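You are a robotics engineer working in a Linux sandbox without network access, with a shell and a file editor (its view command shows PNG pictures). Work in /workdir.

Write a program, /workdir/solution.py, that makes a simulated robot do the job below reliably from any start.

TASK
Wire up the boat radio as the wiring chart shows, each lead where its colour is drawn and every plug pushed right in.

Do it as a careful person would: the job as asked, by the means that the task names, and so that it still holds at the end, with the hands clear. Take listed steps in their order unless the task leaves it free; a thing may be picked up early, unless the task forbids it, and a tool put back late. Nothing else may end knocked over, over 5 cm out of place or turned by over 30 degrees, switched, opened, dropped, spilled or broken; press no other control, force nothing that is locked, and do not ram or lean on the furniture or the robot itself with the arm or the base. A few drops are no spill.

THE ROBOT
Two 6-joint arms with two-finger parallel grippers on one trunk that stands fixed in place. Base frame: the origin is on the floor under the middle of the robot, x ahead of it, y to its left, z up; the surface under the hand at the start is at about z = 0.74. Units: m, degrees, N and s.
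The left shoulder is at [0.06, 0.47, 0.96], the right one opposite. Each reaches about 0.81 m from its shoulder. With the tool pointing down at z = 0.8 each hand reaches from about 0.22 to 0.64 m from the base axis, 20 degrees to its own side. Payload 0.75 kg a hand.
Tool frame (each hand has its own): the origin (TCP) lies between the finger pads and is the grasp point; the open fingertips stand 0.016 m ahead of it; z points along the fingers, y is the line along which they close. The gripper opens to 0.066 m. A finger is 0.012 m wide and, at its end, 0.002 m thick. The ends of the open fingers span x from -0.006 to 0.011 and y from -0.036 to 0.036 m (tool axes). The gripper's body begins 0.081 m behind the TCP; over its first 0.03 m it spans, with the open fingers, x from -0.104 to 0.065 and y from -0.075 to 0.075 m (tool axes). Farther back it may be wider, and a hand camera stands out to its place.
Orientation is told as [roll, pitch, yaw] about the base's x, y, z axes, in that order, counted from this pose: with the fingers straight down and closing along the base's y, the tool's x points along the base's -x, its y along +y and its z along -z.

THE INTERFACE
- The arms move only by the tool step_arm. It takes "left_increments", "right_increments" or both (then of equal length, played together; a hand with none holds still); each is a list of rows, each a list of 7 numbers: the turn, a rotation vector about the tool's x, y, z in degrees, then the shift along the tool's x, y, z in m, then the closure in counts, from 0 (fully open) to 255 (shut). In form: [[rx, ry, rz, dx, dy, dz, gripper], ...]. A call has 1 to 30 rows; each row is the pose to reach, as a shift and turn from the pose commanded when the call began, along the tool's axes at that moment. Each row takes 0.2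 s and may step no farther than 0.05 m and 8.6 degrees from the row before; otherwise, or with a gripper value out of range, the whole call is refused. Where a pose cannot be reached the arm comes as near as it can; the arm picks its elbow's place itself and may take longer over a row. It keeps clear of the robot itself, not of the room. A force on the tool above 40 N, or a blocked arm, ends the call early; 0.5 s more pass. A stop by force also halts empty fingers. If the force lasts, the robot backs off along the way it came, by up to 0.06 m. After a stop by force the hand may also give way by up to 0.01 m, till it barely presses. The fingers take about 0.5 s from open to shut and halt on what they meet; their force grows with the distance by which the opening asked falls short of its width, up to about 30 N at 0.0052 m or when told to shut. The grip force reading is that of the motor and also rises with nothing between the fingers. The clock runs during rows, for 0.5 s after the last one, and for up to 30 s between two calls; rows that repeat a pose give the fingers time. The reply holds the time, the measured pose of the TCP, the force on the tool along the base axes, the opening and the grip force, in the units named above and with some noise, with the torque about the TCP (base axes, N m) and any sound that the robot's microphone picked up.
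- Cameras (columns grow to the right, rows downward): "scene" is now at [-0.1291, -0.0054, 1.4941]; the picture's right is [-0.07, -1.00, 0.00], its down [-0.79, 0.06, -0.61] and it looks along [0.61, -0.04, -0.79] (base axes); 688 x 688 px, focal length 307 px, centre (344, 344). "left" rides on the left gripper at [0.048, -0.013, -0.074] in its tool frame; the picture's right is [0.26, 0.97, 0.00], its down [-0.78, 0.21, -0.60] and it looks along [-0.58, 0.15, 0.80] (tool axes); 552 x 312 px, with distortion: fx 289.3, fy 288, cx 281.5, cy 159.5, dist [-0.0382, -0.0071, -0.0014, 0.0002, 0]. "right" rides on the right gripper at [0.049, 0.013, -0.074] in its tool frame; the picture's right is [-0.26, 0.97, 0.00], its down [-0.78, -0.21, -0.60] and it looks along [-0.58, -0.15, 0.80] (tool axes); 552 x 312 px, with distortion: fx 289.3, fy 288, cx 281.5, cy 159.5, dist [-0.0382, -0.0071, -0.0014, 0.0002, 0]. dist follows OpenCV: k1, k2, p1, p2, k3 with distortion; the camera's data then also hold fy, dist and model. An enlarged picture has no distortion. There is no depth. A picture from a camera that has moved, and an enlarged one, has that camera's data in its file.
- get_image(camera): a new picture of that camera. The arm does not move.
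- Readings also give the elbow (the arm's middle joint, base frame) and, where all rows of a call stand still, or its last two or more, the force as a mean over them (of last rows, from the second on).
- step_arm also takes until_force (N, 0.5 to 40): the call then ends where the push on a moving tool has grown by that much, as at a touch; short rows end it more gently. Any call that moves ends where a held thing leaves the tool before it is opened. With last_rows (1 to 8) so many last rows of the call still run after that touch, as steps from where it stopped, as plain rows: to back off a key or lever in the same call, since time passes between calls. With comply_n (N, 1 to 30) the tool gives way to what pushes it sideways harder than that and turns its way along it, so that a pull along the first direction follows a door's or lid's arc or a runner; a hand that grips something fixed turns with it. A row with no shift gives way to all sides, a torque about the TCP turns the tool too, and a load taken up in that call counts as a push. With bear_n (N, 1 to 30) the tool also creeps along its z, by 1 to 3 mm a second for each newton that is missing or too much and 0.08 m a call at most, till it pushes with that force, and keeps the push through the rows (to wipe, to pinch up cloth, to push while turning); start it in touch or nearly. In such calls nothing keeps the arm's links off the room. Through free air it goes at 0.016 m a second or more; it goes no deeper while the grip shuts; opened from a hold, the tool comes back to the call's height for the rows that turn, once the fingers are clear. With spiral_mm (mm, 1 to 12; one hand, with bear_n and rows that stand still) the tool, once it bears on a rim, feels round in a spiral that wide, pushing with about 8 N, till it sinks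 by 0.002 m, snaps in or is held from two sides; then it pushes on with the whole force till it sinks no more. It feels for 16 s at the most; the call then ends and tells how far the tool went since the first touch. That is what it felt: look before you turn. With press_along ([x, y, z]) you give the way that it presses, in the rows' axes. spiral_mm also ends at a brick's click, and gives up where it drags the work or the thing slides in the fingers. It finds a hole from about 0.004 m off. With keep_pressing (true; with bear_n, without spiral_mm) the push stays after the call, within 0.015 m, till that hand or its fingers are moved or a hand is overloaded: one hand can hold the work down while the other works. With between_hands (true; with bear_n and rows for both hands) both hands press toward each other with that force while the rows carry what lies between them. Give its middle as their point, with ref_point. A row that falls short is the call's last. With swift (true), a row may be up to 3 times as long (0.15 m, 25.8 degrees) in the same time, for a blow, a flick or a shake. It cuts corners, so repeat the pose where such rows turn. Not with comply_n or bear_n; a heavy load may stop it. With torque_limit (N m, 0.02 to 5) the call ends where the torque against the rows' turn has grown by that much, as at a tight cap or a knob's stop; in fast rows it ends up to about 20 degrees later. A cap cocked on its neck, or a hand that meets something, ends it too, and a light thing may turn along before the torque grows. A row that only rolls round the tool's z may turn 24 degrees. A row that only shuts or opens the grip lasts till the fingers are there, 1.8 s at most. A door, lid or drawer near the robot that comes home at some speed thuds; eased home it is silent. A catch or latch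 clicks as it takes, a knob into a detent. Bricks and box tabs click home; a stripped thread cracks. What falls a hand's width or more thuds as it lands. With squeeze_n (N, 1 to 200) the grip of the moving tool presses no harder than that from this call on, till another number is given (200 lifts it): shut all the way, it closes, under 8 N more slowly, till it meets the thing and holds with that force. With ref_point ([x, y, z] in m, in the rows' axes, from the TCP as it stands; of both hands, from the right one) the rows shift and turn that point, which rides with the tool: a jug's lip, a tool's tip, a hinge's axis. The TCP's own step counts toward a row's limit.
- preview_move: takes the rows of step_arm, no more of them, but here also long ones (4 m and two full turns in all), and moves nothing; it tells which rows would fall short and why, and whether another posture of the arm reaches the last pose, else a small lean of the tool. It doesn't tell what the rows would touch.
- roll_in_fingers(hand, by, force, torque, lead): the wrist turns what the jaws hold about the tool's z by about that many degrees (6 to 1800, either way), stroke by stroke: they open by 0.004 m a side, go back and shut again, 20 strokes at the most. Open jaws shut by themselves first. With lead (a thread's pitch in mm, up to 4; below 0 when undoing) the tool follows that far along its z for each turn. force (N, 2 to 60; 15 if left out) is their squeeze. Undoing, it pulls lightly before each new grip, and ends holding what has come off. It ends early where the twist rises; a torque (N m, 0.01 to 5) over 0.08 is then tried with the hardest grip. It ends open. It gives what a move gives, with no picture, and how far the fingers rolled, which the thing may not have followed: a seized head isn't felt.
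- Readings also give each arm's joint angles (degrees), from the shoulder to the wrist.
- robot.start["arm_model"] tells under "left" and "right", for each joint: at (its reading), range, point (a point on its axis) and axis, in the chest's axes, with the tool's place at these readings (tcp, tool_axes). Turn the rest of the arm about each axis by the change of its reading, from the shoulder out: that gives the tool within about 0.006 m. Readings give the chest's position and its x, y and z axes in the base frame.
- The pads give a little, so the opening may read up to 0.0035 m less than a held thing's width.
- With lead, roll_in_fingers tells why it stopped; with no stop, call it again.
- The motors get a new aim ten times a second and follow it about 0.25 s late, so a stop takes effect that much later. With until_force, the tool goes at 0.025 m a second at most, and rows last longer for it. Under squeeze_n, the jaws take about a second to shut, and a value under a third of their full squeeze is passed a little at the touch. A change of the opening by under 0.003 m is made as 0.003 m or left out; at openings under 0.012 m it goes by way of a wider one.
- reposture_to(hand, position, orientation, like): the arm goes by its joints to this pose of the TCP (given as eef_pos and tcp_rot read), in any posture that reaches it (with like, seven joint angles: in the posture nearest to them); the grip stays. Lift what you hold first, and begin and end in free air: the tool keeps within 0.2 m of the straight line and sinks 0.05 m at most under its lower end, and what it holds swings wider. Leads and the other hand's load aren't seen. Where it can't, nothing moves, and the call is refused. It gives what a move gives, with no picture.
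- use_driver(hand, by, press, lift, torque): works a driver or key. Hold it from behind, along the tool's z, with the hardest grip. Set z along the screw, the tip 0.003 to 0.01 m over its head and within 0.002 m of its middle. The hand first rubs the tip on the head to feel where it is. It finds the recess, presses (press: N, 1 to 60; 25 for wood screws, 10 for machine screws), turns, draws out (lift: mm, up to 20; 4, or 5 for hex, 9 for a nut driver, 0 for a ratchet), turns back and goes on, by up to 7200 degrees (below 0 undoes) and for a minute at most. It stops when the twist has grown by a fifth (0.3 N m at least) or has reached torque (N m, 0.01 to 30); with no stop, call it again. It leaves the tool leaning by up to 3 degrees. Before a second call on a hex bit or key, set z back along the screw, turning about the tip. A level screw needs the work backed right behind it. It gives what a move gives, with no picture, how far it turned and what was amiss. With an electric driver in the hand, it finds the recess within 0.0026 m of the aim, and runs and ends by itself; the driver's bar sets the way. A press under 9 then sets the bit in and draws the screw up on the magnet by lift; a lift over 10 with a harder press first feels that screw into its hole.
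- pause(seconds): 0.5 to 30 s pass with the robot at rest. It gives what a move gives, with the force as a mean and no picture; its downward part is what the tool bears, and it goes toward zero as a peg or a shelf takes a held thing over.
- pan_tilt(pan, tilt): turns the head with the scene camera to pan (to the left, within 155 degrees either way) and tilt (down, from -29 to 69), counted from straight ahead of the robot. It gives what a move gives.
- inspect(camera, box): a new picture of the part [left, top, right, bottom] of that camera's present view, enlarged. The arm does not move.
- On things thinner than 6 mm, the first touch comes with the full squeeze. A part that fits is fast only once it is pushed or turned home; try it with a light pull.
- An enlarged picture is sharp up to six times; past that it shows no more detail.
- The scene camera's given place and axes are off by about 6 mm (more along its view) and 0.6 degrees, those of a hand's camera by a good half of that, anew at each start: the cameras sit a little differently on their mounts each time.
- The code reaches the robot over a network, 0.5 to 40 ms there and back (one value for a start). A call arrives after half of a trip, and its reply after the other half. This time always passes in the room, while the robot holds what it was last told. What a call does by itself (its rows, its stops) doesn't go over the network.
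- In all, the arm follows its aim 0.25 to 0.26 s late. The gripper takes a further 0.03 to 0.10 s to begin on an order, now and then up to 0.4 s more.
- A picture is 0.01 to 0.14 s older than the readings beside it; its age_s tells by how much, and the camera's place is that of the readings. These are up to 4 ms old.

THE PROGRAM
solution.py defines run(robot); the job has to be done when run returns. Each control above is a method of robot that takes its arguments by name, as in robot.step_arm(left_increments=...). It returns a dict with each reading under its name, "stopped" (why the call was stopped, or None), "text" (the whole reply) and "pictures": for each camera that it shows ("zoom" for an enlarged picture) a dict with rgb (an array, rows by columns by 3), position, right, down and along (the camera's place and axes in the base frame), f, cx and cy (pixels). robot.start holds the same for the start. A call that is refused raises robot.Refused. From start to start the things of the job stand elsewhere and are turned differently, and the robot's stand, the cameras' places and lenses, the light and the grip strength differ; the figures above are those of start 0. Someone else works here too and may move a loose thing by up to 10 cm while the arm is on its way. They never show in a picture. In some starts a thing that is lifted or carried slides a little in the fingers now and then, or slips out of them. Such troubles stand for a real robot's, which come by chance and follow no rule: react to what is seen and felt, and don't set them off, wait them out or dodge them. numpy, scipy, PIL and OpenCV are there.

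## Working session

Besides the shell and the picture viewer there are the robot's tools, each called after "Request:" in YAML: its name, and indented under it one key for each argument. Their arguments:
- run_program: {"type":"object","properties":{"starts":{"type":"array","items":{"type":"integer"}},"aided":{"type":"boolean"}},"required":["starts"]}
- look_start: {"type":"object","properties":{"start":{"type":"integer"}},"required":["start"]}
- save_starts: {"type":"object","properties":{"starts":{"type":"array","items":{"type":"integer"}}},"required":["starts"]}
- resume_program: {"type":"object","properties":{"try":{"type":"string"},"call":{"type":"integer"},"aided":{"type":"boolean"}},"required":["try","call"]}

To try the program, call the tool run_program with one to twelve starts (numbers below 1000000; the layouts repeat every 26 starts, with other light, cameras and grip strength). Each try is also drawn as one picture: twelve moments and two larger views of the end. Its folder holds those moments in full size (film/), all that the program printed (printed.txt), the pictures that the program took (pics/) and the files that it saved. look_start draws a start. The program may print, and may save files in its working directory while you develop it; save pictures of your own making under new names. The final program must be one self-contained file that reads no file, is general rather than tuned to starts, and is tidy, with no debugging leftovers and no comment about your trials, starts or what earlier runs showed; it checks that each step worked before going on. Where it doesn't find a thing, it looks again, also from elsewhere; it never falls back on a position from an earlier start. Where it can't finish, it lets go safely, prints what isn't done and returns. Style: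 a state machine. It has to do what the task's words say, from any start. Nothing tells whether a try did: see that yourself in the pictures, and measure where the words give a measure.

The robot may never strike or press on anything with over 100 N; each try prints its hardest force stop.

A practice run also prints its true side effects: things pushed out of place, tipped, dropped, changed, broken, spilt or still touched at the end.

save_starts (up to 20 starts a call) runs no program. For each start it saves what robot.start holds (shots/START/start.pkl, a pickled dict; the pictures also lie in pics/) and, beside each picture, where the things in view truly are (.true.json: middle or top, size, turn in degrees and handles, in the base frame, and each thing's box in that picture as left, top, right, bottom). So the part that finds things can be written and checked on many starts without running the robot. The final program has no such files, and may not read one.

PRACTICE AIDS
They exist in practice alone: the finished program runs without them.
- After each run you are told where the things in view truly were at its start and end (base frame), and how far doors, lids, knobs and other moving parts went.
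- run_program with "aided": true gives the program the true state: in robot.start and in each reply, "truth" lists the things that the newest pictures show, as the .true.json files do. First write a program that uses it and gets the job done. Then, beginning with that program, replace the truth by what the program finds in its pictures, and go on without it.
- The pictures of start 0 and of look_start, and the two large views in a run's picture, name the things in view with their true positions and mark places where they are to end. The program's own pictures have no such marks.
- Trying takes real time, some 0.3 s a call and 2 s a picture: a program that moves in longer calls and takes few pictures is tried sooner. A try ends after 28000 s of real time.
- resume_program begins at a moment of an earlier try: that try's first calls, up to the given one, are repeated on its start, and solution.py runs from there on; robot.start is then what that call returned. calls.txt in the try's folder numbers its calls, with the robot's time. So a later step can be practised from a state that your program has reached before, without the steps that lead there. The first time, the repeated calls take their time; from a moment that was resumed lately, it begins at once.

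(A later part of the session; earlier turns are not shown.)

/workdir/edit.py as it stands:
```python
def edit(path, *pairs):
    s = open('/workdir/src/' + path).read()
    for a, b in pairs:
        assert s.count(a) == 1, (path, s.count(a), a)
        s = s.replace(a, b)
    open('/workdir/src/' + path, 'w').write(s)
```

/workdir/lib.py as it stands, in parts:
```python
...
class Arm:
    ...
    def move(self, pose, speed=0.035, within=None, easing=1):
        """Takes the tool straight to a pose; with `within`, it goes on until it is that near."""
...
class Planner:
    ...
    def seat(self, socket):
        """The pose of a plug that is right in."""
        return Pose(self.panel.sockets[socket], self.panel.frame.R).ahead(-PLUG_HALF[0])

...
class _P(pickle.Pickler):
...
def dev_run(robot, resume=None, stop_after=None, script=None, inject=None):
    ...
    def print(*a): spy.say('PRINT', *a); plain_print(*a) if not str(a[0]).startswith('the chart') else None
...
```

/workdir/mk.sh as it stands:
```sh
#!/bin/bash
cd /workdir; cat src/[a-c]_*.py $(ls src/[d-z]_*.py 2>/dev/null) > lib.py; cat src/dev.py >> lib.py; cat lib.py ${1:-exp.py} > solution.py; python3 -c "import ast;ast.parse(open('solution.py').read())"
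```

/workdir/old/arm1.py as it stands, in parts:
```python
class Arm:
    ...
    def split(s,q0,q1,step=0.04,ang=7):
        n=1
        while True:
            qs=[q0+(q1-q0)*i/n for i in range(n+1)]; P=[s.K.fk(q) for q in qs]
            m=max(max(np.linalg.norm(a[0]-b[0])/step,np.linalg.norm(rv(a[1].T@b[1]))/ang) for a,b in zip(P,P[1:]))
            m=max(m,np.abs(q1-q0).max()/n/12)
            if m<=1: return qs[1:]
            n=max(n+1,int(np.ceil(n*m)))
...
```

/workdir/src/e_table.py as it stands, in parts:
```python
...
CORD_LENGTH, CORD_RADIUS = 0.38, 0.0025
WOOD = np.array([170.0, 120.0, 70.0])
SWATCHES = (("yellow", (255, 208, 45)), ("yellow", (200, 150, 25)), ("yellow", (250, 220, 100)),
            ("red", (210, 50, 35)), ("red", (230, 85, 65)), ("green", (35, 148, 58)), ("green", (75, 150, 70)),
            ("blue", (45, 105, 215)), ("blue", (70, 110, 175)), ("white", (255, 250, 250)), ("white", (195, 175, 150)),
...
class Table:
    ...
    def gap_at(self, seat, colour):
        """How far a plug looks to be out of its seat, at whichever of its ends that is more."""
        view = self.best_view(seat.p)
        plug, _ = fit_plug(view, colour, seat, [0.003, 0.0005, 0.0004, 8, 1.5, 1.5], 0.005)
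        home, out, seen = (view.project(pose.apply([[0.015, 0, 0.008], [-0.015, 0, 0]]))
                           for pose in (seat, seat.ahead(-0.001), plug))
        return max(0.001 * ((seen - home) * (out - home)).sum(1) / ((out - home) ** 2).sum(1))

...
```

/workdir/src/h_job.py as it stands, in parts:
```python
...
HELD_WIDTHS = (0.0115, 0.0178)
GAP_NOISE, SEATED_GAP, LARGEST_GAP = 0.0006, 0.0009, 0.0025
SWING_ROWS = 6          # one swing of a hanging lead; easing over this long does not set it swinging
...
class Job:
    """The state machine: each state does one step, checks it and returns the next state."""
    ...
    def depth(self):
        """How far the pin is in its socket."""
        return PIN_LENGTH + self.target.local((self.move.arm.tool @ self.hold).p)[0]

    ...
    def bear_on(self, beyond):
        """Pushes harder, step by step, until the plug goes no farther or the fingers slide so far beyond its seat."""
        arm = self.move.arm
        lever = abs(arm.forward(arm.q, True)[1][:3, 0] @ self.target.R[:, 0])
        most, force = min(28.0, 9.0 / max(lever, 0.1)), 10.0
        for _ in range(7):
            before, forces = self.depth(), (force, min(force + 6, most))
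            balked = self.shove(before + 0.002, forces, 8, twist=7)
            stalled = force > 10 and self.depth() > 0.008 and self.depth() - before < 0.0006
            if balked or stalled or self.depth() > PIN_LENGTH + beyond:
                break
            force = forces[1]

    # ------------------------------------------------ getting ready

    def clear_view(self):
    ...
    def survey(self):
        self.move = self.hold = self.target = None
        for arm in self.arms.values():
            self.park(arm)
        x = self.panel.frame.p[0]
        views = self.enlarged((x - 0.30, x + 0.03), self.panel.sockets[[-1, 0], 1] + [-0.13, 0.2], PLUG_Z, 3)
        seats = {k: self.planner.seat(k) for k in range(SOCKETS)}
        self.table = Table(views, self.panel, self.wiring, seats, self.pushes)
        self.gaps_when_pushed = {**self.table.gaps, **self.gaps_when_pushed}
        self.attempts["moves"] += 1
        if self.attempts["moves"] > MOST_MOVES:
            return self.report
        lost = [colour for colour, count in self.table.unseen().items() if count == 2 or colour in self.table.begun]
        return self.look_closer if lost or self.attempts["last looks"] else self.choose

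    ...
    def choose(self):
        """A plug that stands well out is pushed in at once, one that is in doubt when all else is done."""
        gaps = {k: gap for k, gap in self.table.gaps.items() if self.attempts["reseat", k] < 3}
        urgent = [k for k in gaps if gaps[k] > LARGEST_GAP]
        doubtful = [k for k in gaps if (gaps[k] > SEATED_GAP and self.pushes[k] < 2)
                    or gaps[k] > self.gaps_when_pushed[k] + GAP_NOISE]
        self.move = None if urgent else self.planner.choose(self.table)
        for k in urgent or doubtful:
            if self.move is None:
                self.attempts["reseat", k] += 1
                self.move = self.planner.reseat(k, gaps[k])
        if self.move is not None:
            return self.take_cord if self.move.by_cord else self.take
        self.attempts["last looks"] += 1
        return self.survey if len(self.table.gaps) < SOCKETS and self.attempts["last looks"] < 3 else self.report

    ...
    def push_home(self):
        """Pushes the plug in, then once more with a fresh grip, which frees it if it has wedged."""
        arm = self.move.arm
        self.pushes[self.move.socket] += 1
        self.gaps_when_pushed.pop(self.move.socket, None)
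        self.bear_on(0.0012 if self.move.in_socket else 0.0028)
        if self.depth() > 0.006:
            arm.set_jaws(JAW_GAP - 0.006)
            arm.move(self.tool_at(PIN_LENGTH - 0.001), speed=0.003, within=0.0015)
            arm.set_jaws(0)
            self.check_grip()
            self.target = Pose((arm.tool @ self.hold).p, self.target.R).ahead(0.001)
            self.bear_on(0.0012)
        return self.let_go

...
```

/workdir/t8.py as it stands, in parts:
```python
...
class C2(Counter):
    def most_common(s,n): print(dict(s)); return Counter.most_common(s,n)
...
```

```bash
cd /workdir && cat > t34.py <<'E'
import glob,re,sys,numpy as np
from collections import Counter
recs=[]
for tr in sorted(sum((glob.glob(f'runs/{p}*/trace.txt') for p in sys.argv[1:]),[])):
    cur=None;sock=None;arm=None;last=None
    for l in open(tr):
        f=l.split()
        if len(f)<3: continue
        if f[2]=='take':
            m=re.search(r'-> S(\d)',l); sock=int(m.group(1)) if m else None; arm='left' if ' left ' in l else 'right'; res='RESEAT' in l
        if f[2]=='push_home': cur=dict(run=tr.split('/')[1],n=int(f[0]),sock=sock,arm=arm,res=res,ph=[[]],stop=False); pn=None
        elif cur is not None and f[2]=='STOP': cur['stop']=True
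        elif cur is not None and f[2]=='shove':
            d=float(re.search(r'at \[ *([-\d.]+)',l).group(1)); F=float(re.search(r'F \[ *([-\d.]+)',l).group(1))
            if pn is not None and int(f[0])-pn>2: cur['ph'].append([])
            pn=int(f[0]); cur['ph'][-1].append((int(f[3]),d,F))
        elif cur is not None and f[2] in('let_go','recover'): recs.append(cur); last=cur; cur=None
        elif f[2]=='gaps' and last is not None:
            m=re.search(r' %d:([-\d.]+)'%last['sock'],l); last['gap']=float(m.group(1)) if m else None; last=None
print(len(recs))
print(Counter(tuple(len(p) for p in r['ph']) for r in recs if not r['res']).most_common())
fr=[r for r in recs if len(r['ph'])>=2]
first=np.array([r['ph'][1][0][1]-9 for r in fr]); print('first shove adv pct',np.percentile(first,[1,10,50,75,90,95,99,100]).round(1))
for r in recs:
    if r['stop'] or len(r['ph'])<2 or r['ph'][1][0][1]>10.6 or len(r['ph'][0])>=6:
        print(r['run'],r['n'],r['sock'],r['arm'],'R'*r['res'],'STOP'*r['stop'],' | '.join(' '.join('%d:%.1f(%d)'%s for s in p) for p in r['ph']),'gap',r.get('gap'))
E
python3 t34.py 030 032 033 034 036
```

```text
416
[((3, 2), 99), ((3, 3), 80), ((2, 2), 61), ((4, 2), 40), ((2, 3), 38), ((3, 4), 13), ((4, 3), 11), ((4, 4), 5), ((5, 2), 4), ((6, 2), 3), ((5, 4), 3), ((1, 1, 3), 2), ((2, 4), 2), ((5, 3), 2), ((4, 5), 1), ((1, 3), 1), ((3, 1, 1), 1), ((3, 1), 1), ((6, 4), 1), ((7, 2), 1), ((7, 1), 1)]
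first shove adv pct [ 0.1  0.4  0.7  0.9  1.1  1.4  2.3 10.7]
030_start134 309 6 right  STOP 16:5.8(-15) 22:7.6(-20) 26:11.5(-20) 26:12.4(-1) | 16:11.7(-7) 22:12.9(-17) gap 0.1
032_start32 400 1 left   16:10.6(-17) | 22:19.7(-19) | 16:10.2(-21) 22:11.9(-26) 28:17.1(-28) gap 0.9
032_start33 727 8 right   16:4.4(-13) 22:5.3(-20) 28:6.6(-24) 28:9.8(-23) 28:12.1(-24) 28:13.8(-26) | 16:9.6(-13) 22:10.0(-23) gap -0.4
032_start33 770 6 right   16:5.9(-12) 22:8.2(-16) 26:9.4(-21) 26:10.3(-24) 26:11.8(-22) 26:12.0(-24) | 16:9.1(-13) 22:9.2(-18) gap -0.1
032_start34 561 8 right   16:16.2(-13) | 16:10.7(-12) 22:12.2(-18) 28:15.0(-25) gap -0.8
032_start35 596 8 right   16:4.8(-14) 22:9.2(-13) 28:14.2(-19) | 16:10.8(-17) | 22:15.9(-16) gap -0.5
032_start36 181 1 left   16:8.5(-20) | 22:13.8(-27) | 16:9.5(-21) 22:11.8(-24) 28:13.5(-32) gap 0.9
032_start37 92 3 left   16:7.8(-19) 20:9.0(-25) 20:9.4(-25) | 16:16.7(-11) gap -0.1
032_start37 505 9 right   16:5.6(-14) 22:6.9(-18) 28:10.2(-22) 28:14.8(-18) | 16:10.9(-13) 22:12.2(-20) 28:16.2(-22) gap -0.2
032_start37 572 5 right   16:6.2(-12) 22:7.4(-17) 23:8.6(-16) 23:10.9(-15) 23:11.8(-17) 23:13.4(-17) | 16:9.8(-9) 22:10.2(-16) gap -0.4
033_start139 215 5 right   16:6.7(-12) 22:7.8(-16) 23:9.4(-16) 23:10.6(-17) 23:11.4(-17) 23:13.9(-16) | 16:10.4(-9) 22:11.5(-14) 23:12.5(-16) 23:13.7(-16) gap -0.3
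033_start328 615 1 left R  16:11.4(-24) 22:16.0(-21) | 16:10.7(-21) 22:12.1(-23) 28:17.7(-26) gap 1.2
033_start355 191 1 left  STOP 16:10.4(-19) 22:15.0(-20) | 16:10.1(-21) 22:12.8(-21) 28:16.0(-3) gap 1.3
034_start11012 501 5 right   16:4.7(-8) 22:5.5(-14) 23:6.4(-15) 23:7.3(-15) 23:8.0(-17) 23:8.7(-17) 23:10.2(-17) | 16:10.4(-9) 22:12.0(-13) gap 1.5
034_start7012 89 5 right   16:5.9(-12) 22:7.4(-17) 23:8.5(-17) 23:9.2(-19) 23:11.1(-18) 23:12.2(-16) 23:12.7(-14) | 16:11.4(-7) gap 2.3
```

```bash
cd /workdir && cat > t35.py <<'E'
import glob,re,sys,numpy as np
G={k:[] for k in range(10)}; D=[]; rel={k:[] for k in range(10)}
for tr in sorted(sum((glob.glob(f'runs/{p}*/trace.txt') for p in sys.argv[1:]),[])):
    rows=[dict((int(a),float(b)) for a,b in re.findall(r' (\d):([-\d.]+)',l)) for l in open(tr) if '  gaps' in l]
    if not rows or len(rows[-1])<10: continue
    for k in range(10): G[k].append(rows[-1][k])
    for a,b in zip(rows,rows[1:]): D+=[(k,b[k]-a[k]) for k in a if k in b]
for k in range(10):
    g=np.array(G[k]); d=np.array([x for j,x in D if j==k])
    print(k,len(g),'mean %.2f sd %.2f min %.1f max %.1f'%(g.mean(),g.std(),g.min(),g.max()),'step |d| pct',np.percentile(abs(d),[50,90,99]).round(2))
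E
python3 t35.py 030 033 034 036; grep -n "gap" src/*.py | grep -v "dev.py\|b_arm"
```

```text
0 31 mean 0.50 sd 0.53 min -0.4 max 1.3 step |d| pct [0.1  0.3  0.95]
1 31 mean 0.90 sd 0.39 min -0.0 max 1.3 step |d| pct [0.1  0.2  1.19]
2 31 mean 0.04 sd 0.24 min -0.5 max 0.4 step |d| pct [0.   0.1  0.32]
3 31 mean 0.13 sd 0.18 min -0.2 max 0.4 step |d| pct [0.  0.1 0.2]
4 31 mean 0.17 sd 0.29 min -0.9 max 0.6 step |d| pct [0.   0.1  0.79]
5 31 mean -0.39 sd 0.16 min -0.7 max -0.1 step |d| pct [0.   0.1  1.04]
6 31 mean -0.19 sd 0.17 min -0.5 max 0.2 step |d| pct [0.  0.1 0.2]
7 31 mean -0.18 sd 0.23 min -0.6 max 0.4 step |d| pct [0.1 0.2 0.4]
8 31 mean -0.50 sd 0.23 min -0.8 max 0.1 step |d| pct [0.1  0.2  0.46]
9 31 mean -0.51 sd 0.17 min -0.8 max -0.1 step |d| pct [0.1  0.3  0.54]
src/e_table.py:54:        self.gaps = {k: self.gap_at(seat, wiring[k]) for k, seat in seats.items()
src/e_table.py:56:        self.stiff = np.reshape([seats[k].ahead(x).p for k in self.gaps for x in (-0.035, -0.025, -0.015, 0)], (-1, 3))
src/e_table.py:57:        self.begun = {wiring[k] for k in self.gaps}
src/e_table.py:65:        seen = [self.wiring[k] for k in self.gaps] + [colour for colour, _ in self.loose]
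src/e_table.py:135:    def gap_at(self, seat, colour):
src/g_plan.py:184:        ends = [self.seat(k) for k in self.sockets_of(colour) if k in table.gaps]
src/g_plan.py:208:        leads = {self.wiring[k] for k in range(SOCKETS) if k not in table.gaps}
src/g_plan.py:281:        free = [k for k in self.sockets_of(colour) if k not in table.gaps]
src/g_plan.py:299:        sockets = [self.seat(k).p for k in self.sockets_of(colour) if k not in table.gaps]
src/g_plan.py:313:        free = [k for k in self.sockets_of(colour) if k not in table.gaps]
src/g_plan.py:341:        seats = [self.seat(k).p for k in self.sockets_of(colour) if k in table.gaps]
src/g_plan.py:360:    def reseat(self, socket, gap):
src/g_plan.py:362:        plug = self.seat(socket).ahead(-max(gap, 0.0))
src/h_job.py:31:        self.attempts, self.pushes, self.gaps_when_pushed = Counter(), Counter(), {}
src/h_job.py:237:        self.gaps_when_pushed = {**self.table.gaps, **self.gaps_when_pushed}
src/h_job.py:256:        gaps = {k: gap for k, gap in self.table.gaps.items() if self.attempts["reseat", k] < 3}
src/h_job.py:257:        urgent = [k for k in gaps if gaps[k] > LARGEST_GAP]
src/h_job.py:258:        doubtful = [k for k in gaps if (gaps[k] > SEATED_GAP and self.pushes[k] < 2)
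src/h_job.py:259:                    or gaps[k] > self.gaps_when_pushed[k] + GAP_NOISE]
src/h_job.py:264:                self.move = self.planner.reseat(k, gaps[k])
src/h_job.py:268:        return self.survey if len(self.table.gaps) < SOCKETS and self.attempts["last looks"] < 3 else self.report
src/h_job.py:288:            self.target = Pose((arm.tool @ self.hold).p, move.plug.R).ahead(max(self.table.gaps[move.socket], 0.0))
src/h_job.py:372:        self.gaps_when_pushed.pop(self.move.socket, None)
src/h_job.py:446:                   if self.table.gaps.get(k, np.inf) > LARGEST_GAP]
```

```bash
cd /workdir && grep -h -B1 -A1 "STOP" runs/0*/trace.txt | cut -c1-210 | head -70; grep -n "lever" old/*/h_job.py | head; python3 - <<'E'
import glob,re
B={0:.4,1:.4,2:.1,3:.1,4:0,7:0,5:-.45,8:-.45,6:-.35,9:-.35}
for tr in sorted(sum((glob.glob(f'runs/{p}*/trace.txt') for p in ('030','033','034','036')),[])):
    for l in open(tr):
        if '  gaps' in l:
            for a,b in re.findall(r' (\d):([-\d.]+)',l):
                if float(b)-B[int(a)]>1.1: print(tr.split('/')[1],l.split()[0],a,b)
E
```

```text
 317  483.7   shove 30 N at [21.6  0.4 -2.4] F [-24.   4.  -3.] w 15.0
 318  484.9 STOP stopped in row 4 (right hand): the force on the tool passed its limit at 56 N (the readings are from after the stop); the commanded pose is now the measured one
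 318  484.9   shove 30 N at [21.2 -0.3 -2.1] F [-6. -0.  8.] w 15.0
--
 159  235.5   shove 30 N at [15.5  0.  -1.1] F [-24.   3.  -2.] w 14.9
 160  236.7 STOP stopped in row 4 (right hand): the force on the tool passed its limit at 57 N (the readings are from after the stop); the commanded pose is now the measured one
 160  236.7   shove 30 N at [17.4  1.  -1.3] F [-9.  1.  9.] w 14.9
--
 306  457.2   shove 30 N at [18.5  0.8 -1.2] F [-27.   1.  -5.] w 14.9
 307  459.3 STOP stopped in row 8 (left hand): the force on the tool passed its limit at 52 N (the readings are from after the stop); the commanded pose is now the measured one
 307  459.3   shove 30 N at [18.7  0.3 -1.5] F [-4.  0.  7.] w 14.9
--
 429  646.3   shove 30 N at [16.8  0.4 -0.8] F [-23.   5.  -3.] w 14.9
 430  647.5 STOP stopped in row 4 (right hand): the force on the tool passed its limit at 52 N (the readings are from after the stop); the commanded pose is now the measured one
 430  647.5   shove 30 N at [16.4  0.9 -1.3] F [-3. -0.  6.] w 14.9
--
 449  683.1   shove 0 N at [-31.2  54.   -2.6] F [-5. 16.  2.] w 14.8
 450  684.9 STOP stopped in row 7 (right hand): the arm was blocked; the commanded pose is now the measured one
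 450  684.9   shove 10 N at [-25.9  60.1   6.9] F [-4. 19.  1.] w 14.8
 452  691.3 STOP stopped in row 18 (right hand): the arm was blocked; the commanded pose is now the measured one
 452  691.3 PRINT enter: the right arm was stopped: stopped in row 18 (right hand): the arm was blocked; the commanded pose is now the measured one
--
 503  778.4   shove 0 N at [-0.1  4.7 -1.2] F [-5. 13.  1.] w 15.1
 504  780.3 STOP stopped in row 7 (right hand): the arm was blocked; the commanded pose is now the measured one
 504  780.3   shove 10 N at [-2.5 12.3  0.9] F [-11.  17.  -0.] w 15.1
 510  790.9   shove 0 N at [-1.7  9.9  0.5] F [-4. 14.  1.] w 15.1
 511  792.7 STOP stopped in row 7 (right hand): the arm was blocked; the commanded pose is now the measured one
 511  792.7   shove 10 N at [-3.5 18.3  4.3] F [-9. 17. -0.] w 15.1
--
 524  814.7   shove 0 N at [-0.9  6.  -0.4] F [-5. 15.  2.] w 15.4
 525  816.5 STOP stopped in row 6 (right hand): the arm was blocked; the commanded pose is now the measured one
 525  816.5   shove 10 N at [-3.1 14.5  3.5] F [-3.  0.  2.] w 15.4
--
 526  818.3 lay_down 
 528  821.8 STOP stopped in row 9 (right hand): the force on the tool passed its limit at 42 N (the readings are from after the stop); the commanded pose is now the measured one
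 528  821.8 PRINT lay_down: the right arm was stopped: stopped in row 9 (right hand): the force on the tool passed its limit at 42 N (the readings are from after the stop); the commanded pose is now the measure
--
 567  878.1 line_up 
 569  886.1 STOP stopped in row 29 (right hand): the force on the tool passed its limit at 40 N (the readings are from after the stop); the commanded pose is now the measured one
 569  886.1 PRINT line_up: the right arm was stopped: stopped in row 29 (right hand): the force on the tool passed its limit at 40 N (the readings are from after the stop); the commanded pose is now the measure
--
 569  886.1 lay_down 
 570  888.3 STOP stopped in row 7 (right hand): the force on the tool passed its limit at 40 N (the readings are from after the stop); the commanded pose is now the measured one
 570  888.3 PRINT lay_down: the right arm was stopped: stopped in row 7 (right hand): the force on the tool passed its limit at 40 N (the readings are from after the stop); the commanded pose is now the measure
--
 573  893.2 survey 
 575  895.9 STOP stopped in row 4 (right hand): the force on the tool passed its limit at 49 N (the readings are from after the stop); the commanded pose is now the measured one
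 575  895.9 PRINT survey: the right arm was stopped: stopped in row 4 (right hand): the force on the tool passed its limit at 49 N (the readings are from after the stop); the commanded pose is now the measured 
--
 575  895.9 survey 
 576  897.9 STOP stopped in row 4 (right hand): the force on the tool passed its limit at 49 N (the readings are from after the stop); the commanded pose is now the measured one
 576  897.9 PRINT survey: the right arm was stopped: stopped in row 4 (right hand): the force on the tool passed its limit at 49 N (the readings are from after the stop); the commanded pose is now the measured 
--
 316  453.5   fit share 0.82 moved [ 1.3  0.1 -0.3] [-0.3  0.9 -1.9] w 29.9 vs truth [-0.8  4.8 -0.3] 0.3 -0.9
 318  456.4 STOP stopped in row 5 (right hand): the force on the tool passed its limit at 40 N (the readings are from after the stop); the commanded pose is now the measured one
 318  456.4 PRINT take: the right arm was stopped: stopped in row 5 (right hand): the force on the tool passed its limit at 40 N (the readings are from after the stop); the commanded pose is now the measured on
--
 425  678.5   shove 22 N at [13.4  0.3  0.2] F [-23.   3.   0.] w 14.7
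 426  680.6 STOP stopped in row 8 (left hand): the force on the tool passed its limit at 52 N (the readings are from after the stop); the commanded pose is now the measured one
 426  680.6   shove 28 N at [13.7 -0.4 -0.4] F [-4.  1.  7.] w 14.7
--
 114  165.6 hoist 
 117  174.6 STOP stopped in row 10 (right hand): the force on the tool passed its limit at 40 N (the readings are from after the stop); the commanded pose is now the measured one
 117  174.6 PRINT hoist: the right arm was stopped: stopped in row 10 (right hand): the force on the tool passed its limit at 40 N (the readings are from after the stop); the commanded pose is now the measured 
--
 241  387.7   shove 22 N at [11.6 -0.  -0.4] F [-25.   4.  -0.] w 14.8
 242  389.6 STOP stopped in row 8 (left hand): the force on the tool passed its limit at 42 N (the readings are from after the stop); the commanded pose is now the measured one
 242  389.6   shove 28 N at [15.2 -0.4 -1. ] F [-4.  2.  6.] w 14.8
--
 354  563.6 hoist 
old/v2/h_job.py:272:        lever = abs(arm.forward(arm.q, True)[1][:3, 0] @ self.target.R[:, 0])
old/v2/h_job.py:273:        most, force = min(28.0, 9.0 / max(lever, 0.1)), 10.0
old/v3/h_job.py:290:        lever = abs(arm.forward(arm.q, True)[1][:3, 0] @ self.target.R[:, 0])
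old/v3/h_job.py:291:        most, force = min(28.0, 9.0 / max(lever, 0.1)), 10.0
old/v4/h_job.py:164:        lever = abs(arm.forward(arm.q, True)[1][:3, 0] @ self.target.R[:, 0])
old/v4/h_job.py:165:        most, force = min(28.0, 9.0 / max(lever, 0.1)), 10.0
old/v5/h_job.py:161:        lever = abs(arm.forward(arm.q, True)[1][:3, 0] @ self.target.R[:, 0])
old/v5/h_job.py:162:        most, force = min(28.0, 9.0 / max(lever, 0.1)), 10.0
old/v6/h_job.py:164:        lever = abs(arm.forward(arm.q, True)[1][:3, 0] @ self.target.R[:, 0])
old/v6/h_job.py:165:        most, force = min(28.0, 9.0 / max(lever, 0.1)), 10.0
030_start161 329 4 2.0
030_start161 338 4 1.9
030_start161 359 4 1.9
030_start161 378 4 1.9
030_start161 399 4 1.9
030_start161 418 4 1.8
030_start161 438 4 1.8
030_start161 457 4 1.8
030_start161 478 4 1.9
030_start161 518 4 1.9
030_start161 563 4 1.8
030_start161 601 4 1.9
030_start161 647 4 1.8
030_start161 685 4 1.8
030_start161 731 4 1.8
030_start161 767 4 1.8
030_start161 792 4 1.8
030_start161 819 4 1.8
030_start161 847 4 1.8
034_start11012 525 5 1.5
034_start11012 560 5 1.2
034_start7012 111 5 2.3
034_start7012 147 5 2.2
034_start7012 169 5 2.2
034_start7012 192 5 2.2
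034_start7012 216 5 2.2
034_start7012 258 5 2.2
034_start7012 297 5 2.2
034_start7012 322 5 2.2
034_start7012 345 5 2.2
034_start7012 387 5 2.2
034_start7012 406 5 2.2
034_start7012 442 5 2.2
034_start7012 486 5 2.2
034_start7012 523 5 2.2
034_start7012 567 5 2.2
034_start7012 604 5 2.2
034_start7012 629 5 2.2
```

```bash
cd /workdir && cat > t36.py <<'E'
import glob,re,sys,numpy as np
from collections import defaultdict
D=defaultdict(list); N=defaultdict(list)
for tr in sorted(sum((glob.glob(f'runs/{p}*/trace.txt') for p in sys.argv[1:]),[])):
    sock=None; on=False
    for l in open(tr):
        f=l.split()
        if len(f)<3: continue
        if f[2]=='take':
            m=re.search(r'-> S(\d)',l); sock=int(m.group(1)) if m else None; arm='left' if ' left ' in l else 'right'; res='RESEAT' in l
        if f[2]=='push_home': on=True; cnt=0; pn=None; first=True
        elif f[2] in('let_go','recover'): on=False
        elif on and f[2]=='shove':
            F=[float(x) for x in re.search(r'F \[([^\]]*)\]',l).group(1).split()]
            D[sock,arm,int(f[3])].append(F)
            if pn is not None and int(f[0])-pn>2 and first:
                first=False
                if not res: N[sock].append(cnt)
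            pn=int(f[0]); cnt+=1
for k in sorted(D):
    if len(D[k])>8: print(k,len(D[k]),np.mean(D[k],0).round(1),np.std(D[k],0).round(1))
for k in sorted(N): print(k,np.bincount(N[k],minlength=8))
E
python3 t36.py 030 033 034 036
```

```text
(0, 'left', 16) 88 [-20.2   3.1   0.7] [3.2 1.2 2.2]
(0, 'left', 22) 88 [-25.7   3.    0.1] [1.9 0.8 1.6]
(0, 'left', 28) 60 [-26.8   1.6  -3.3] [2.9 1.1 2.6]
(1, 'left', 16) 108 [-20.6   4.6   1.2] [2.5 1.4 1.9]
(1, 'left', 22) 108 [-24.5   3.6  -0.3] [2.9 1.6 2.3]
(1, 'left', 28) 70 [-26.7   1.9  -2.8] [4.2 1.7 2.5]
(2, 'left', 16) 64 [-19.8   5.    0.6] [2.7 1.9 1.9]
(2, 'left', 22) 64 [-26.3   5.4   0.7] [2.1 1.6 1.7]
(2, 'left', 26) 35 [-28.4   4.3  -0.5] [2.5 1.7 2.1]
(3, 'left', 16) 62 [-20.7   7.4  -0.1] [3.  2.7 1.7]
(3, 'left', 20) 88 [-27.8   9.7   1.5] [1.9 1.8 1.6]
(4, 'right', 16) 68 [-6.8 11.4 -1.1] [2.5 2.  1.6]
(4, 'right', 20) 104 [-13.1   9.4   0.5] [2.2 2.1 1.8]
(5, 'right', 16) 66 [-8.7  7.7 -0.2] [2.6 2.1 1.7]
(5, 'right', 22) 65 [-15.7   6.7   1. ] [2.4 1.9 2.2]
(5, 'right', 23) 52 [-16.9   6.4   1.5] [1.3 1.2 1.8]
(6, 'right', 16) 62 [-10.9   5.2  -0.5] [2.6 1.7 1.6]
(6, 'right', 22) 62 [-18.1   4.3   0.7] [2.1 1.4 1.7]
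(6, 'right', 26) 39 [-19.5   5.4   0.1] [4.1 2.  2.3]
(7, 'right', 16) 62 [-11.6   3.5  -1.8] [3.6 1.7 2.4]
(7, 'right', 22) 62 [-19.    2.8  -0.6] [2.4 1.2 1.8]
(7, 'right', 28) 48 [-21.8   4.   -1.9] [3.  1.3 1.8]
(8, 'right', 16) 62 [-12.4   2.6  -1.1] [3.3 0.9 2.1]
(8, 'right', 22) 62 [-20.3   2.1   0.7] [2.6 0.7 1.7]
(8, 'right', 28) 63 [-22.4   2.8  -1.1] [2.7 0.8 2. ]
(9, 'right', 16) 62 [-12.1   2.8  -2.2] [4.2 0.5 2.7]
(9, 'right', 22) 62 [-19.9   3.   -0.9] [2.9 0.6 1.9]
(9, 'right', 28) 50 [-22.8   3.2  -2.9] [3.7 0.5 2.2]
0 [ 0  0 10 19  1  1  0  0]
1 [ 0  0  7 20  3  1  0  0]
2 [ 0  0 16  9  6  0  0  0]
3 [ 0  0 16 10  5  0  0  0]
4 [ 0  0  6 19  5  1  0  0]
5 [ 0  0  8 11  7  2  1  2]
6 [ 0  0 10 14  7  0  0  0]
7 [ 0  0  8 18  5  0  0  0]
8 [ 0  0  2 21  7  1  0  0]
9 [ 0  0  5 21  5  0  0  0]
```

```bash
cd /workdir && grep -l -i "blocked" runs/0{0,1,2}*/printed.txt runs/0{0,1,2}*/trace.txt 2>/dev/null; grep -h -i -B3 "blocked" runs/0{0,1}*/printed.txt | cut -c1-200 | head -50; for r in runs/0{0,1,2}*; do if grep -q "lever" $r/solution.py 2>/dev/null; then echo first with lever $r; break; fi; done
```

```text
runs/008_start0/printed.txt
runs/013_start2/printed.txt
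runs/021_start1/printed.txt
runs/026_start5/printed.txt
runs/021_start1/trace.txt
runs/026_start5/trace.txt
STOP stopped in row 19 (left hand): the arm was blocked (hand on something outside); the commanded pose is now the measured one
--
pause [0.4686 0.1809 0.8019] [ 43.08  31.64 102.57 -42.82  29.99  77.8 ]
pause [0.4684 0.1814 0.8017] [ 43.06  31.62 102.66 -42.88  30.01  77.83]
65 left  err [4.  0.5 3.1] [-0.4 -0.8  0.7] dq [-0.3  -0.2  -0.28 -0.32 -0.34  0.61] slack [ 0.3  -1.29  0.56  1.38  0.51 -0.61] q [ 32.   1. 122. -12.  44.  40.]
STOP stopped in row 11 (left hand): the arm was blocked (hand on something outside); the commanded pose is now the measured one
--
(0.01, 15) tip [ 5.5 -0.7 -1.9] [-0.1  0.6  0.6] true [0.495, 0.119, 0.776] -89.0 90 F [-30.7   12.25   8.07] (None, None, [])
(0.01, 20) tip [ 5.6 -0.8 -2. ] [-0.1  0.6  0.6] true [0.495, 0.119, 0.776] -89.0 90 F [-30.51   7.05   3.7 ] (None, None, [])
(0.01, 25) tip [ 5.8 -0.8 -1.9] [-0.3  0.7  0.8] true [0.495, 0.119, 0.776] -88.0 89 F [-32.6    5.83   0.2 ] (None, None, [])
(0.01, 30) tip [ 5.2 -1.7 -1.5] [-0.5  0.7  1. ] true [0.495, 0.118, 0.776] -88.0 88 F [-0.1  0.6 -0.5] ('stopped in row 5 (left hand): the arm was blocked; the commanded pose is now the measured one'
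first with lever runs/017_start2
```

```bash
cd /workdir && cat edit.py && python3 - <<'E'
from edit import edit
edit('src/e_table.py',
 ('''        return max(0.001 * ((seen - home) * (out - home)).sum(1) / ((out - home) ** 2).sum(1))''',
  '''        return max(0.001 * ((seen - home) * (out - home)).sum(1) / ((out - home) ** 2).sum(1)) - GAP_BIAS[colour]'''),
 ('''WOOD = np.array([170.0, 120.0, 70.0])
''','''WOOD = np.array([170.0, 120.0, 70.0])
GAP_BIAS = {"yellow": 4e-4, "red": 1e-4, "green": 0.0, "white": -4.5e-4, "blue": -3.5e-4}   # how a seated plug looks
'''))
edit('src/h_job.py',
 ('GAP_NOISE, SEATED_GAP, LARGEST_GAP = 0.0006, 0.0009, 0.0025','GAP_NOISE, SEATED_GAP, LARGEST_GAP = 0.0005, 0.0004, 0.0013'),
 ('''        self.attempts, self.pushes, self.gaps_when_pushed = Counter(), Counter(), {}''',
  '''        self.attempts, self.gaps_before_push, self.gaps_after_push = Counter(), {}, {}'''),
 ('''        """Pushes harder, step by step, until the plug goes no farther or the fingers slide so far beyond its seat."""
''','''        """Pushes harder, step by step, until the plug goes no farther or the fingers slide so far beyond its seat.

        Returns the number of steps that it took.
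        """
'''),
 ('''        for _ in range(7):
            before, forces''','''        for steps in range(1, 8):
            before, forces'''),
 ('''                break
            force = forces[1]
''','''                break
            force = forces[1]
        return steps
'''),
 ('''seats, self.pushes)
        self.gaps_when_pushed = {**self.table.gaps, **self.gaps_when_pushed}''','''seats, self.gaps_before_push)
        self.gaps_after_push = {**self.table.gaps, **self.gaps_after_push}'''),
 ('''        """A plug that stands well out is pushed in at once, one that is in doubt when all else is done."""
''','''        """A plug that stands well out is pushed in at once, one that is in doubt when all else is done.

        In doubt is one that looks a little out and still moved at its last push, or that has come out since.
        """
'''),
 ('''        doubtful = [k for k in gaps if (gaps[k] > SEATED_GAP and self.pushes[k] < 2)
                    or gaps[k] > self.gaps_when_pushed[k] + GAP_NOISE]''',
  '''        doubtful = [k for k in gaps if SEATED_GAP < gaps[k] < self.gaps_before_push.get(k, np.inf) - GAP_NOISE
                    or gaps[k] > self.gaps_after_push[k] + GAP_NOISE]'''),
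 ('''        """Pushes the plug in, then once more with a fresh grip, which frees it if it has wedged."""
        arm = self.move.arm
        self.pushes[self.move.socket] += 1
        self.gaps_when_pushed.pop(self.move.socket, None)
        self.bear_on(0.0012 if self.move.in_socket else 0.0028)
        if self.depth() > 0.006:
            arm.set_jaws''','''        """Pushes the plug in, then again with a fresh grip, which frees it if it has wedged; a stiff one more often."""
        arm, socket = self.move.arm, self.move.socket
        self.gaps_before_push[socket] = self.table.gaps.get(socket, np.inf)
        self.gaps_after_push.pop(socket, None)
        is_stiff = self.bear_on(0.0012 if self.move.in_socket else 0.0028) > 4
        for _ in range(3 if is_stiff else 1):
            if self.depth() < 0.006:
                break
            arm.set_jaws'''))
E
grep -n "pushes\|gaps_when" src/*.py exp*.py; awk 'length>120' src/[a-h]_*.py; sed -n '/def push_home/,/def let_go/p' src/h_job.py
```

```text
def edit(path, *pairs):
    s = open('/workdir/src/' + path).read()
    for a, b in pairs:
        assert s.count(a) == 1, (path, s.count(a), a)
        s = s.replace(a, b)
    open('/workdir/src/' + path, 'w').write(s)
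src/b_arm.py:282:    def press(self, poses, pushes):
src/b_arm.py:288:        return self.follow(way[1:], push=np.asarray(pushes))
src/h_job.py:31:        self.attempts, self.pushes, self.gaps_when_pushed = Counter(), Counter(), {}
src/h_job.py:236:        self.table = Table(views, self.panel, self.wiring, seats, self.pushes)
src/h_job.py:237:        self.gaps_when_pushed = {**self.table.gaps, **self.gaps_when_pushed}
src/h_job.py:258:        doubtful = [k for k in gaps if (gaps[k] > SEATED_GAP and self.pushes[k] < 2)
src/h_job.py:259:                    or gaps[k] > self.gaps_when_pushed[k] + GAP_NOISE]
src/h_job.py:371:        self.pushes[self.move.socket] += 1
src/h_job.py:372:        self.gaps_when_pushed.pop(self.move.socket, None)
    def push_home(self):
        """Pushes the plug in, then once more with a fresh grip, which frees it if it has wedged."""
        arm = self.move.arm
        self.pushes[self.move.socket] += 1
        self.gaps_when_pushed.pop(self.move.socket, None)
        self.bear_on(0.0012 if self.move.in_socket else 0.0028)
        if self.depth() > 0.006:
            arm.set_jaws(JAW_GAP - 0.006)
            arm.move(self.tool_at(PIN_LENGTH - 0.001), speed=0.003, within=0.0015)
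            arm.set_jaws(0)
            self.check_grip()
            self.target = Pose((arm.tool @ self.hold).p, self.target.R).ahead(0.001)
            self.bear_on(0.0012)
        return self.let_go

    def let_go(self):Traceback (most recent call last):
  File "<stdin>", line 2, in <module>
  File "/workdir/edit.py", line 2, in edit
    s = open('/workdir/src/' + path).read()
        ~~~~^^^^^^^^^^^^^^^^^^^^^^^^
FileNotFoundError: [Errno 2] No such file or directory: '/workdir/src/src/e_table.py'
```

```bash
cd /workdir && python3 - <<'E'
from edit import edit
edit('e_table.py',
 ('''        return max(0.001 * ((seen - home) * (out - home)).sum(1) / ((out - home) ** 2).sum(1))''',
  '''        return max(0.001 * ((seen - home) * (out - home)).sum(1) / ((out - home) ** 2).sum(1)) - GAP_BIAS[colour]'''),
 ('''WOOD = np.array([170.0, 120.0, 70.0])
''','''GAP_BIAS = {"yellow": 4e-4, "red": 1e-4, "green": 0.0, "white": -4.5e-4, "blue": -3.5e-4}   # how a seated plug looks
WOOD = np.array([170.0, 120.0, 70.0])
'''))
edit('h_job.py',
 ('GAP_NOISE, SEATED_GAP, LARGEST_GAP = 0.0006, 0.0009, 0.0025','GAP_NOISE, SEATED_GAP, LARGEST_GAP = 0.0005, 0.0004, 0.0013'),
 ('''        self.attempts, self.pushes, self.gaps_when_pushed = Counter(), Counter(), {}''',
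  '''        self.attempts, self.gaps_before_push, self.gaps_after_push = Counter(), {}, {}'''),
 ('''        """Pushes harder, step by step, until the plug goes no farther or the fingers slide so far beyond its seat."""
''','''        """Pushes harder, step by step, until the plug goes no farther or the fingers slide so far beyond its seat.

        Returns the number of steps that it took.
        """
'''),
 ('''        for _ in range(7):
            before, forces''','''        for steps in range(1, 8):
            before, forces'''),
 ('''                break
            force = forces[1]
''','''                break
            force = forces[1]
        return steps
'''),
 ('''seats, self.pushes)
        self.gaps_when_pushed = {**self.table.gaps, **self.gaps_when_pushed}''','''seats, self.gaps_before_push)
        self.gaps_after_push = {**self.table.gaps, **self.gaps_after_push}'''),
 ('''        """A plug that stands well out is pushed in at once, one that is in doubt when all else is done."""
''','''        """A plug that stands well out is pushed in at once, one that is in doubt when all else is done.

        In doubt is one that looks a little out and still moved at its last push, or that has come out since.
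        """
'''),
 ('if self.attempts["reseat", k] < 3}','if self.attempts["reseat", k] < 5}'),
 ('''        doubtful = [k for k in gaps if (gaps[k] > SEATED_GAP and self.pushes[k] < 2)
                    or gaps[k] > self.gaps_when_pushed[k] + GAP_NOISE]''',
  '''        doubtful = [k for k in gaps if SEATED_GAP < gaps[k] < self.gaps_before_push.get(k, np.inf) - GAP_NOISE
                    or gaps[k] > self.gaps_after_push[k] + GAP_NOISE]'''),
 ('''        """Pushes the plug in, then once more with a fresh grip, which frees it if it has wedged."""
        arm = self.move.arm
        self.pushes[self.move.socket] += 1
        self.gaps_when_pushed.pop(self.move.socket, None)
        self.bear_on(0.0012 if self.move.in_socket else 0.0028)
        if self.depth() > 0.006:
            arm.set_jaws''','''        """Pushes the plug in, then again with a fresh grip, which frees it if it has wedged; a stiff one more often."""
        arm, socket = self.move.arm, self.move.socket
        self.gaps_before_push[socket] = self.table.gaps.get(socket, np.inf)
        self.gaps_after_push.pop(socket, None)
        is_stiff = self.bear_on(0.0012 if self.move.in_socket else 0.0028) > 4
        for _ in range(3 if is_stiff else 1):
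            if self.depth() < 0.006:
                break
            arm.set_jaws'''))
E
grep -n "pushes\b\|gaps_when" src/h_job.py exp*.py; awk 'length>120' src/[a-h]_*.py; sed -n '/def push_home/,/def let_go/p' src/h_job.py
cat > exp_stiff.py <<'E'
def weaken(job, spy):
    """Stands in for stiffer sockets: the pushes at sockets 3..5 get only part of their force."""
    plain = Job.shove
    def shove(job, depth, forces, rows, twist=0.0):
        if job.move.socket in (3, 4, 5): forces = tuple(f * 0.72 for f in forces)
        return plain(job, depth, forces, rows, twist)
    Job.shove = shove
def run(robot): dev_run(robot, inject=weaken)
E
./mk.sh exp_stiff.py
```

```text
    def push_home(self):
        """Pushes the plug in, then again with a fresh grip, which frees it if it has wedged; a stiff one more often."""
        arm, socket = self.move.arm, self.move.socket
        self.gaps_before_push[socket] = self.table.gaps.get(socket, np.inf)
        self.gaps_after_push.pop(socket, None)
        is_stiff = self.bear_on(0.0012 if self.move.in_socket else 0.0028) > 4
        for _ in range(3 if is_stiff else 1):
            if self.depth() < 0.006:
                break
            arm.set_jaws(JAW_GAP - 0.006)
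            arm.move(self.tool_at(PIN_LENGTH - 0.001), speed=0.003, within=0.0015)
            arm.set_jaws(0)
            self.check_grip()
            self.target = Pose((arm.tool @ self.hold).p, self.target.R).ahead(0.001)
            self.bear_on(0.0012)
        return self.let_go

    def let_go(self):
```

Request:
run_program:
  starts: [2767,7012,11012,139]
  aided: true

```text
start 2767: the program ran to its end; ended at 1105 s after 686 calls; force stops 0; side effects: none; picture: runs/038_start2767/film.png
truly, at the start (base frame, m): yellow radio lead middle [0.301, -0.098, 0.743]; yellow radio plug middle [0.389, -0.018, 0.748], turned -71.0 degrees; yellow radio plug middle [0.42, -0.109, 0.748], turned -71.0 degrees; red radio lead middle [0.309, 0.079, 0.743]; red radio plug middle [0.411, 0.142, 0.748], turned -82.0 degrees; red radio plug middle [0.424, 0.047, 0.748], turned -82.0 degrees; green radio lead middle [0.295, 0.319, 0.743]; green radio plug middle [0.414, 0.33, 0.748], turned -108.0 degrees; green radio plug middle [0.384, 0.239, 0.748], turned -108.0 degrees; white radio lead middle [0.285, -0.402, 0.743]; white radio plug middle [0.354, -0.304, 0.748], turned -59.0 degrees; white radio plug middle [0.404, -0.386, 0.748], turned -59.0 degrees; blue radio lead middle [0.308, -0.237, 0.743]; blue radio plug middle [0.399, -0.159, 0.748], turned -73.0 degrees; blue radio plug middle [0.427, -0.251, 0.748], turned -73.0 degrees; wiring chart middle [0.792, -0.102, 0.948], turned -92.0 degrees
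truly, at the end (base frame, m): yellow radio lead middle [0.398, 0.245, 0.771]; yellow radio plug middle [0.505, 0.19, 0.78], turned -90.0 degrees; yellow radio plug middle [0.505, 0.295, 0.78], turned 90.0 degrees; red radio lead middle [0.402, 0.076, 0.776]; red radio plug middle [0.505, 0.028, 0.78], turned -90.0 degrees; red radio plug middle [0.505, 0.12, 0.78], turned 95.0 degrees; green radio lead middle [0.409, -0.123, 0.772]; green radio plug middle [0.505, -0.024, 0.78], turned 133.0 degrees; green radio plug middle [0.505, -0.225, 0.78], turned 90.0 degrees; white radio lead middle [0.415, -0.207, 0.781]; white radio plug middle [0.505, -0.325, 0.78], turned 90.0 degrees; white radio plug middle [0.505, -0.076, 0.78], turned -90.0 degrees; blue radio lead middle [0.429, -0.276, 0.775]; blue radio plug middle [0.505, -0.42, 0.78], turned 90.0 degrees; blue radio plug middle [0.505, -0.128, 0.78], turned -90.0 degrees
done: all ten plugs are right in

start 7012: the program ran to its end; ended at 1083 s after 654 calls; force stops 0; side effects: none; picture: runs/038_start7012/film.png
truly, at the start (base frame, m): yellow radio lead middle [0.364, 0.065, 0.745]; yellow radio plug middle [0.462, 0.109, 0.748], turned -95.0 degrees; yellow radio plug middle [0.484, 0.011, 0.748], turned -97.0 degrees; red radio lead middle [0.348, 0.056, 0.745]; red radio plug middle [0.476, 0.061, 0.748], turned -107.0 degrees; red radio plug middle [0.426, -0.023, 0.748], turned -108.0 degrees; green radio lead middle [0.331, 0.161, 0.746]; green radio plug middle [0.409, 0.253, 0.748], turned -63.0 degrees; green radio plug middle [0.449, 0.166, 0.748], turned -66.0 degrees; white radio lead middle [0.305, -0.249, 0.743]; white radio plug middle [0.422, -0.222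, 0.748], turned -100.0 degrees; white radio plug middle [0.404, -0.316, 0.748], turned -100.0 degrees; blue radio lead middle [0.268, -0.122, 0.743]; blue radio plug middle [0.363, -0.049, 0.748], turned -76.0 degrees; blue radio plug middle [0.386, -0.142, 0.748], turned -76.0 degrees
truly, at the end (base frame, m): yellow radio lead middle [0.398, 0.239, 0.76]; yellow radio plug middle [0.505, 0.295, 0.78], turned -90.0 degrees; yellow radio plug middle [0.505, 0.19, 0.78], turned -90.0 degrees; red radio lead middle [0.397, 0.073, 0.76]; red radio plug middle [0.505, 0.12, 0.78], turned -90.0 degrees; red radio plug middle [0.505, 0.028, 0.78], turned -90.0 degrees; green radio lead middle [0.406, -0.13, 0.766]; green radio plug middle [0.505, -0.024, 0.78], turned 90.0 degrees; green radio plug middle [0.505, -0.225, 0.78], turned -90.0 degrees; white radio lead middle [0.416, -0.2, 0.759]; white radio plug middle [0.505, -0.076, 0.78], turned -90.0 degrees; white radio plug middle [0.505, -0.325, 0.78], turned -90.0 degrees; blue radio lead middle [0.43, -0.276, 0.781]; blue radio plug middle [0.505, -0.42, 0.78], turned 90.0 degrees; blue radio plug middle [0.505, -0.128, 0.78], turned -90.0 degrees
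done: all ten plugs are right in

start 11012: the program ran to its end; ended at 1045 s after 642 calls; force stops 0; side effects: none; picture: runs/038_start11012/film.png
truly, at the start (base frame, m): yellow radio lead middle [0.296, -0.067, 0.743]; yellow radio plug middle [0.383, 0.015, 0.748], turned -70.0 degrees; yellow radio plug middle [0.416, -0.075, 0.748], turned -70.0 degrees; red radio lead middle [0.341, -0.001, 0.744]; red radio plug middle [0.435, 0.072, 0.748], turned -75.0 degrees; red radio plug middle [0.459, -0.021, 0.748], turned -75.0 degrees; green radio lead middle [0.372, 0.332, 0.743]; green radio plug middle [0.492, 0.331, 0.748], turned -114.0 degrees; green radio plug middle [0.452, 0.243, 0.748], turned -114.0 degrees; white radio lead middle [0.396, -0.487, 0.743]; white radio plug middle [0.476, -0.398, 0.748], turned -65.0 degrees; white radio plug middle [0.516, -0.485, 0.748], turned -65.0 degrees; blue radio lead middle [0.297, -0.209, 0.743]; blue radio plug middle [0.384, -0.126, 0.748], turned -70.0 degrees; blue radio plug middle [0.417, -0.216, 0.748], turned -70.0 degrees
truly, at the end (base frame, m): yellow radio lead middle [0.398, 0.243, 0.76]; yellow radio plug middle [0.505, 0.295, 0.78], turned -90.0 degrees; yellow radio plug middle [0.505, 0.19, 0.78], turned -90.0 degrees; red radio lead middle [0.397, 0.083, 0.766]; red radio plug middle [0.505, 0.028, 0.78], turned 90.0 degrees; red radio plug middle [0.505, 0.12, 0.78], turned 80.0 degrees; green radio lead middle [0.406, -0.125, 0.759]; green radio plug middle [0.505, -0.024, 0.78], turned -90.0 degrees; green radio plug middle [0.505, -0.225, 0.78], turned -90.0 degrees; white radio lead middle [0.423, -0.201, 0.763]; white radio plug middle [0.505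, -0.325, 0.78], turned 90.0 degrees; white radio plug middle [0.505, -0.076, 0.78], turned 90.0 degrees; blue radio lead middle [0.43, -0.274, 0.761]; blue radio plug middle [0.505, -0.128, 0.78], turned -90.0 degrees; blue radio plug middle [0.505, -0.42, 0.78], turned -90.0 degrees
take: the red plug sits badly in the fingers
done: all ten plugs are right in

start 139: the program ran to its end; ended at 885 s after 547 calls; force stops 0; side effects: none; picture: runs/038_start139/film.png
truly, at the start (base frame, m): yellow radio lead middle [0.292, 0.031, 0.744]; yellow radio plug middle [0.391, 0.099, 0.748], turned -79.0 degrees; yellow radio plug middle [0.409, 0.004, 0.748], turned -79.0 degrees; red radio lead middle [0.297, -0.014, 0.743]; red radio plug middle [0.396, 0.054, 0.748], turned -79.0 degrees; red radio plug middle [0.414, -0.04, 0.748], turned -79.0 degrees; green radio lead middle [0.3, 0.224, 0.743]; green radio plug middle [0.358, 0.329, 0.748], turned -52.0 degrees; green radio plug middle [0.416, 0.253, 0.748], turned -52.0 degrees; white radio lead middle [0.276, -0.276, 0.744]; white radio plug middle [0.391, -0.307, 0.748], turned -133.0 degrees; white radio plug middle [0.33, -0.387, 0.748], turned -128.0 degrees; blue radio lead middle [0.328, -0.227, 0.743]; blue radio plug middle [0.395, -0.128, 0.748], turned -58.0 degrees; blue radio plug middle [0.446, -0.209, 0.748], turned -58.0 degrees; wiring chart middle [0.748, -0.111, 0.948], turned -96.0 degrees
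truly, at the end (base frame, m): yellow radio lead middle [0.398, 0.242, 0.76]; yellow radio plug middle [0.505, 0.295, 0.78], turned -90.0 degrees; yellow radio plug middle [0.505, 0.19, 0.78], turned -90.0 degrees; red radio lead middle [0.397, 0.075, 0.76]; red radio plug middle [0.505, 0.12, 0.78], turned -90.0 degrees; red radio plug middle [0.505, 0.028, 0.78], turned -90.0 degrees; green radio lead middle [0.406, -0.131, 0.769]; green radio plug middle [0.505, -0.225, 0.78], turned 90.0 degrees; green radio plug middle [0.505, -0.024, 0.78], turned -90.0 degrees; white radio lead middle [0.431, -0.207, 0.783]; white radio plug middle [0.505, -0.076, 0.78], turned 90.0 degrees; white radio plug middle [0.505, -0.325, 0.78], turned -90.0 degrees; blue radio lead middle [0.429, -0.274, 0.763]; blue radio plug middle [0.505, -0.128, 0.78], turned -90.0 degrees; blue radio plug middle [0.505, -0.42, 0.78], turned -90.0 degrees
done: all ten plugs are right in
```

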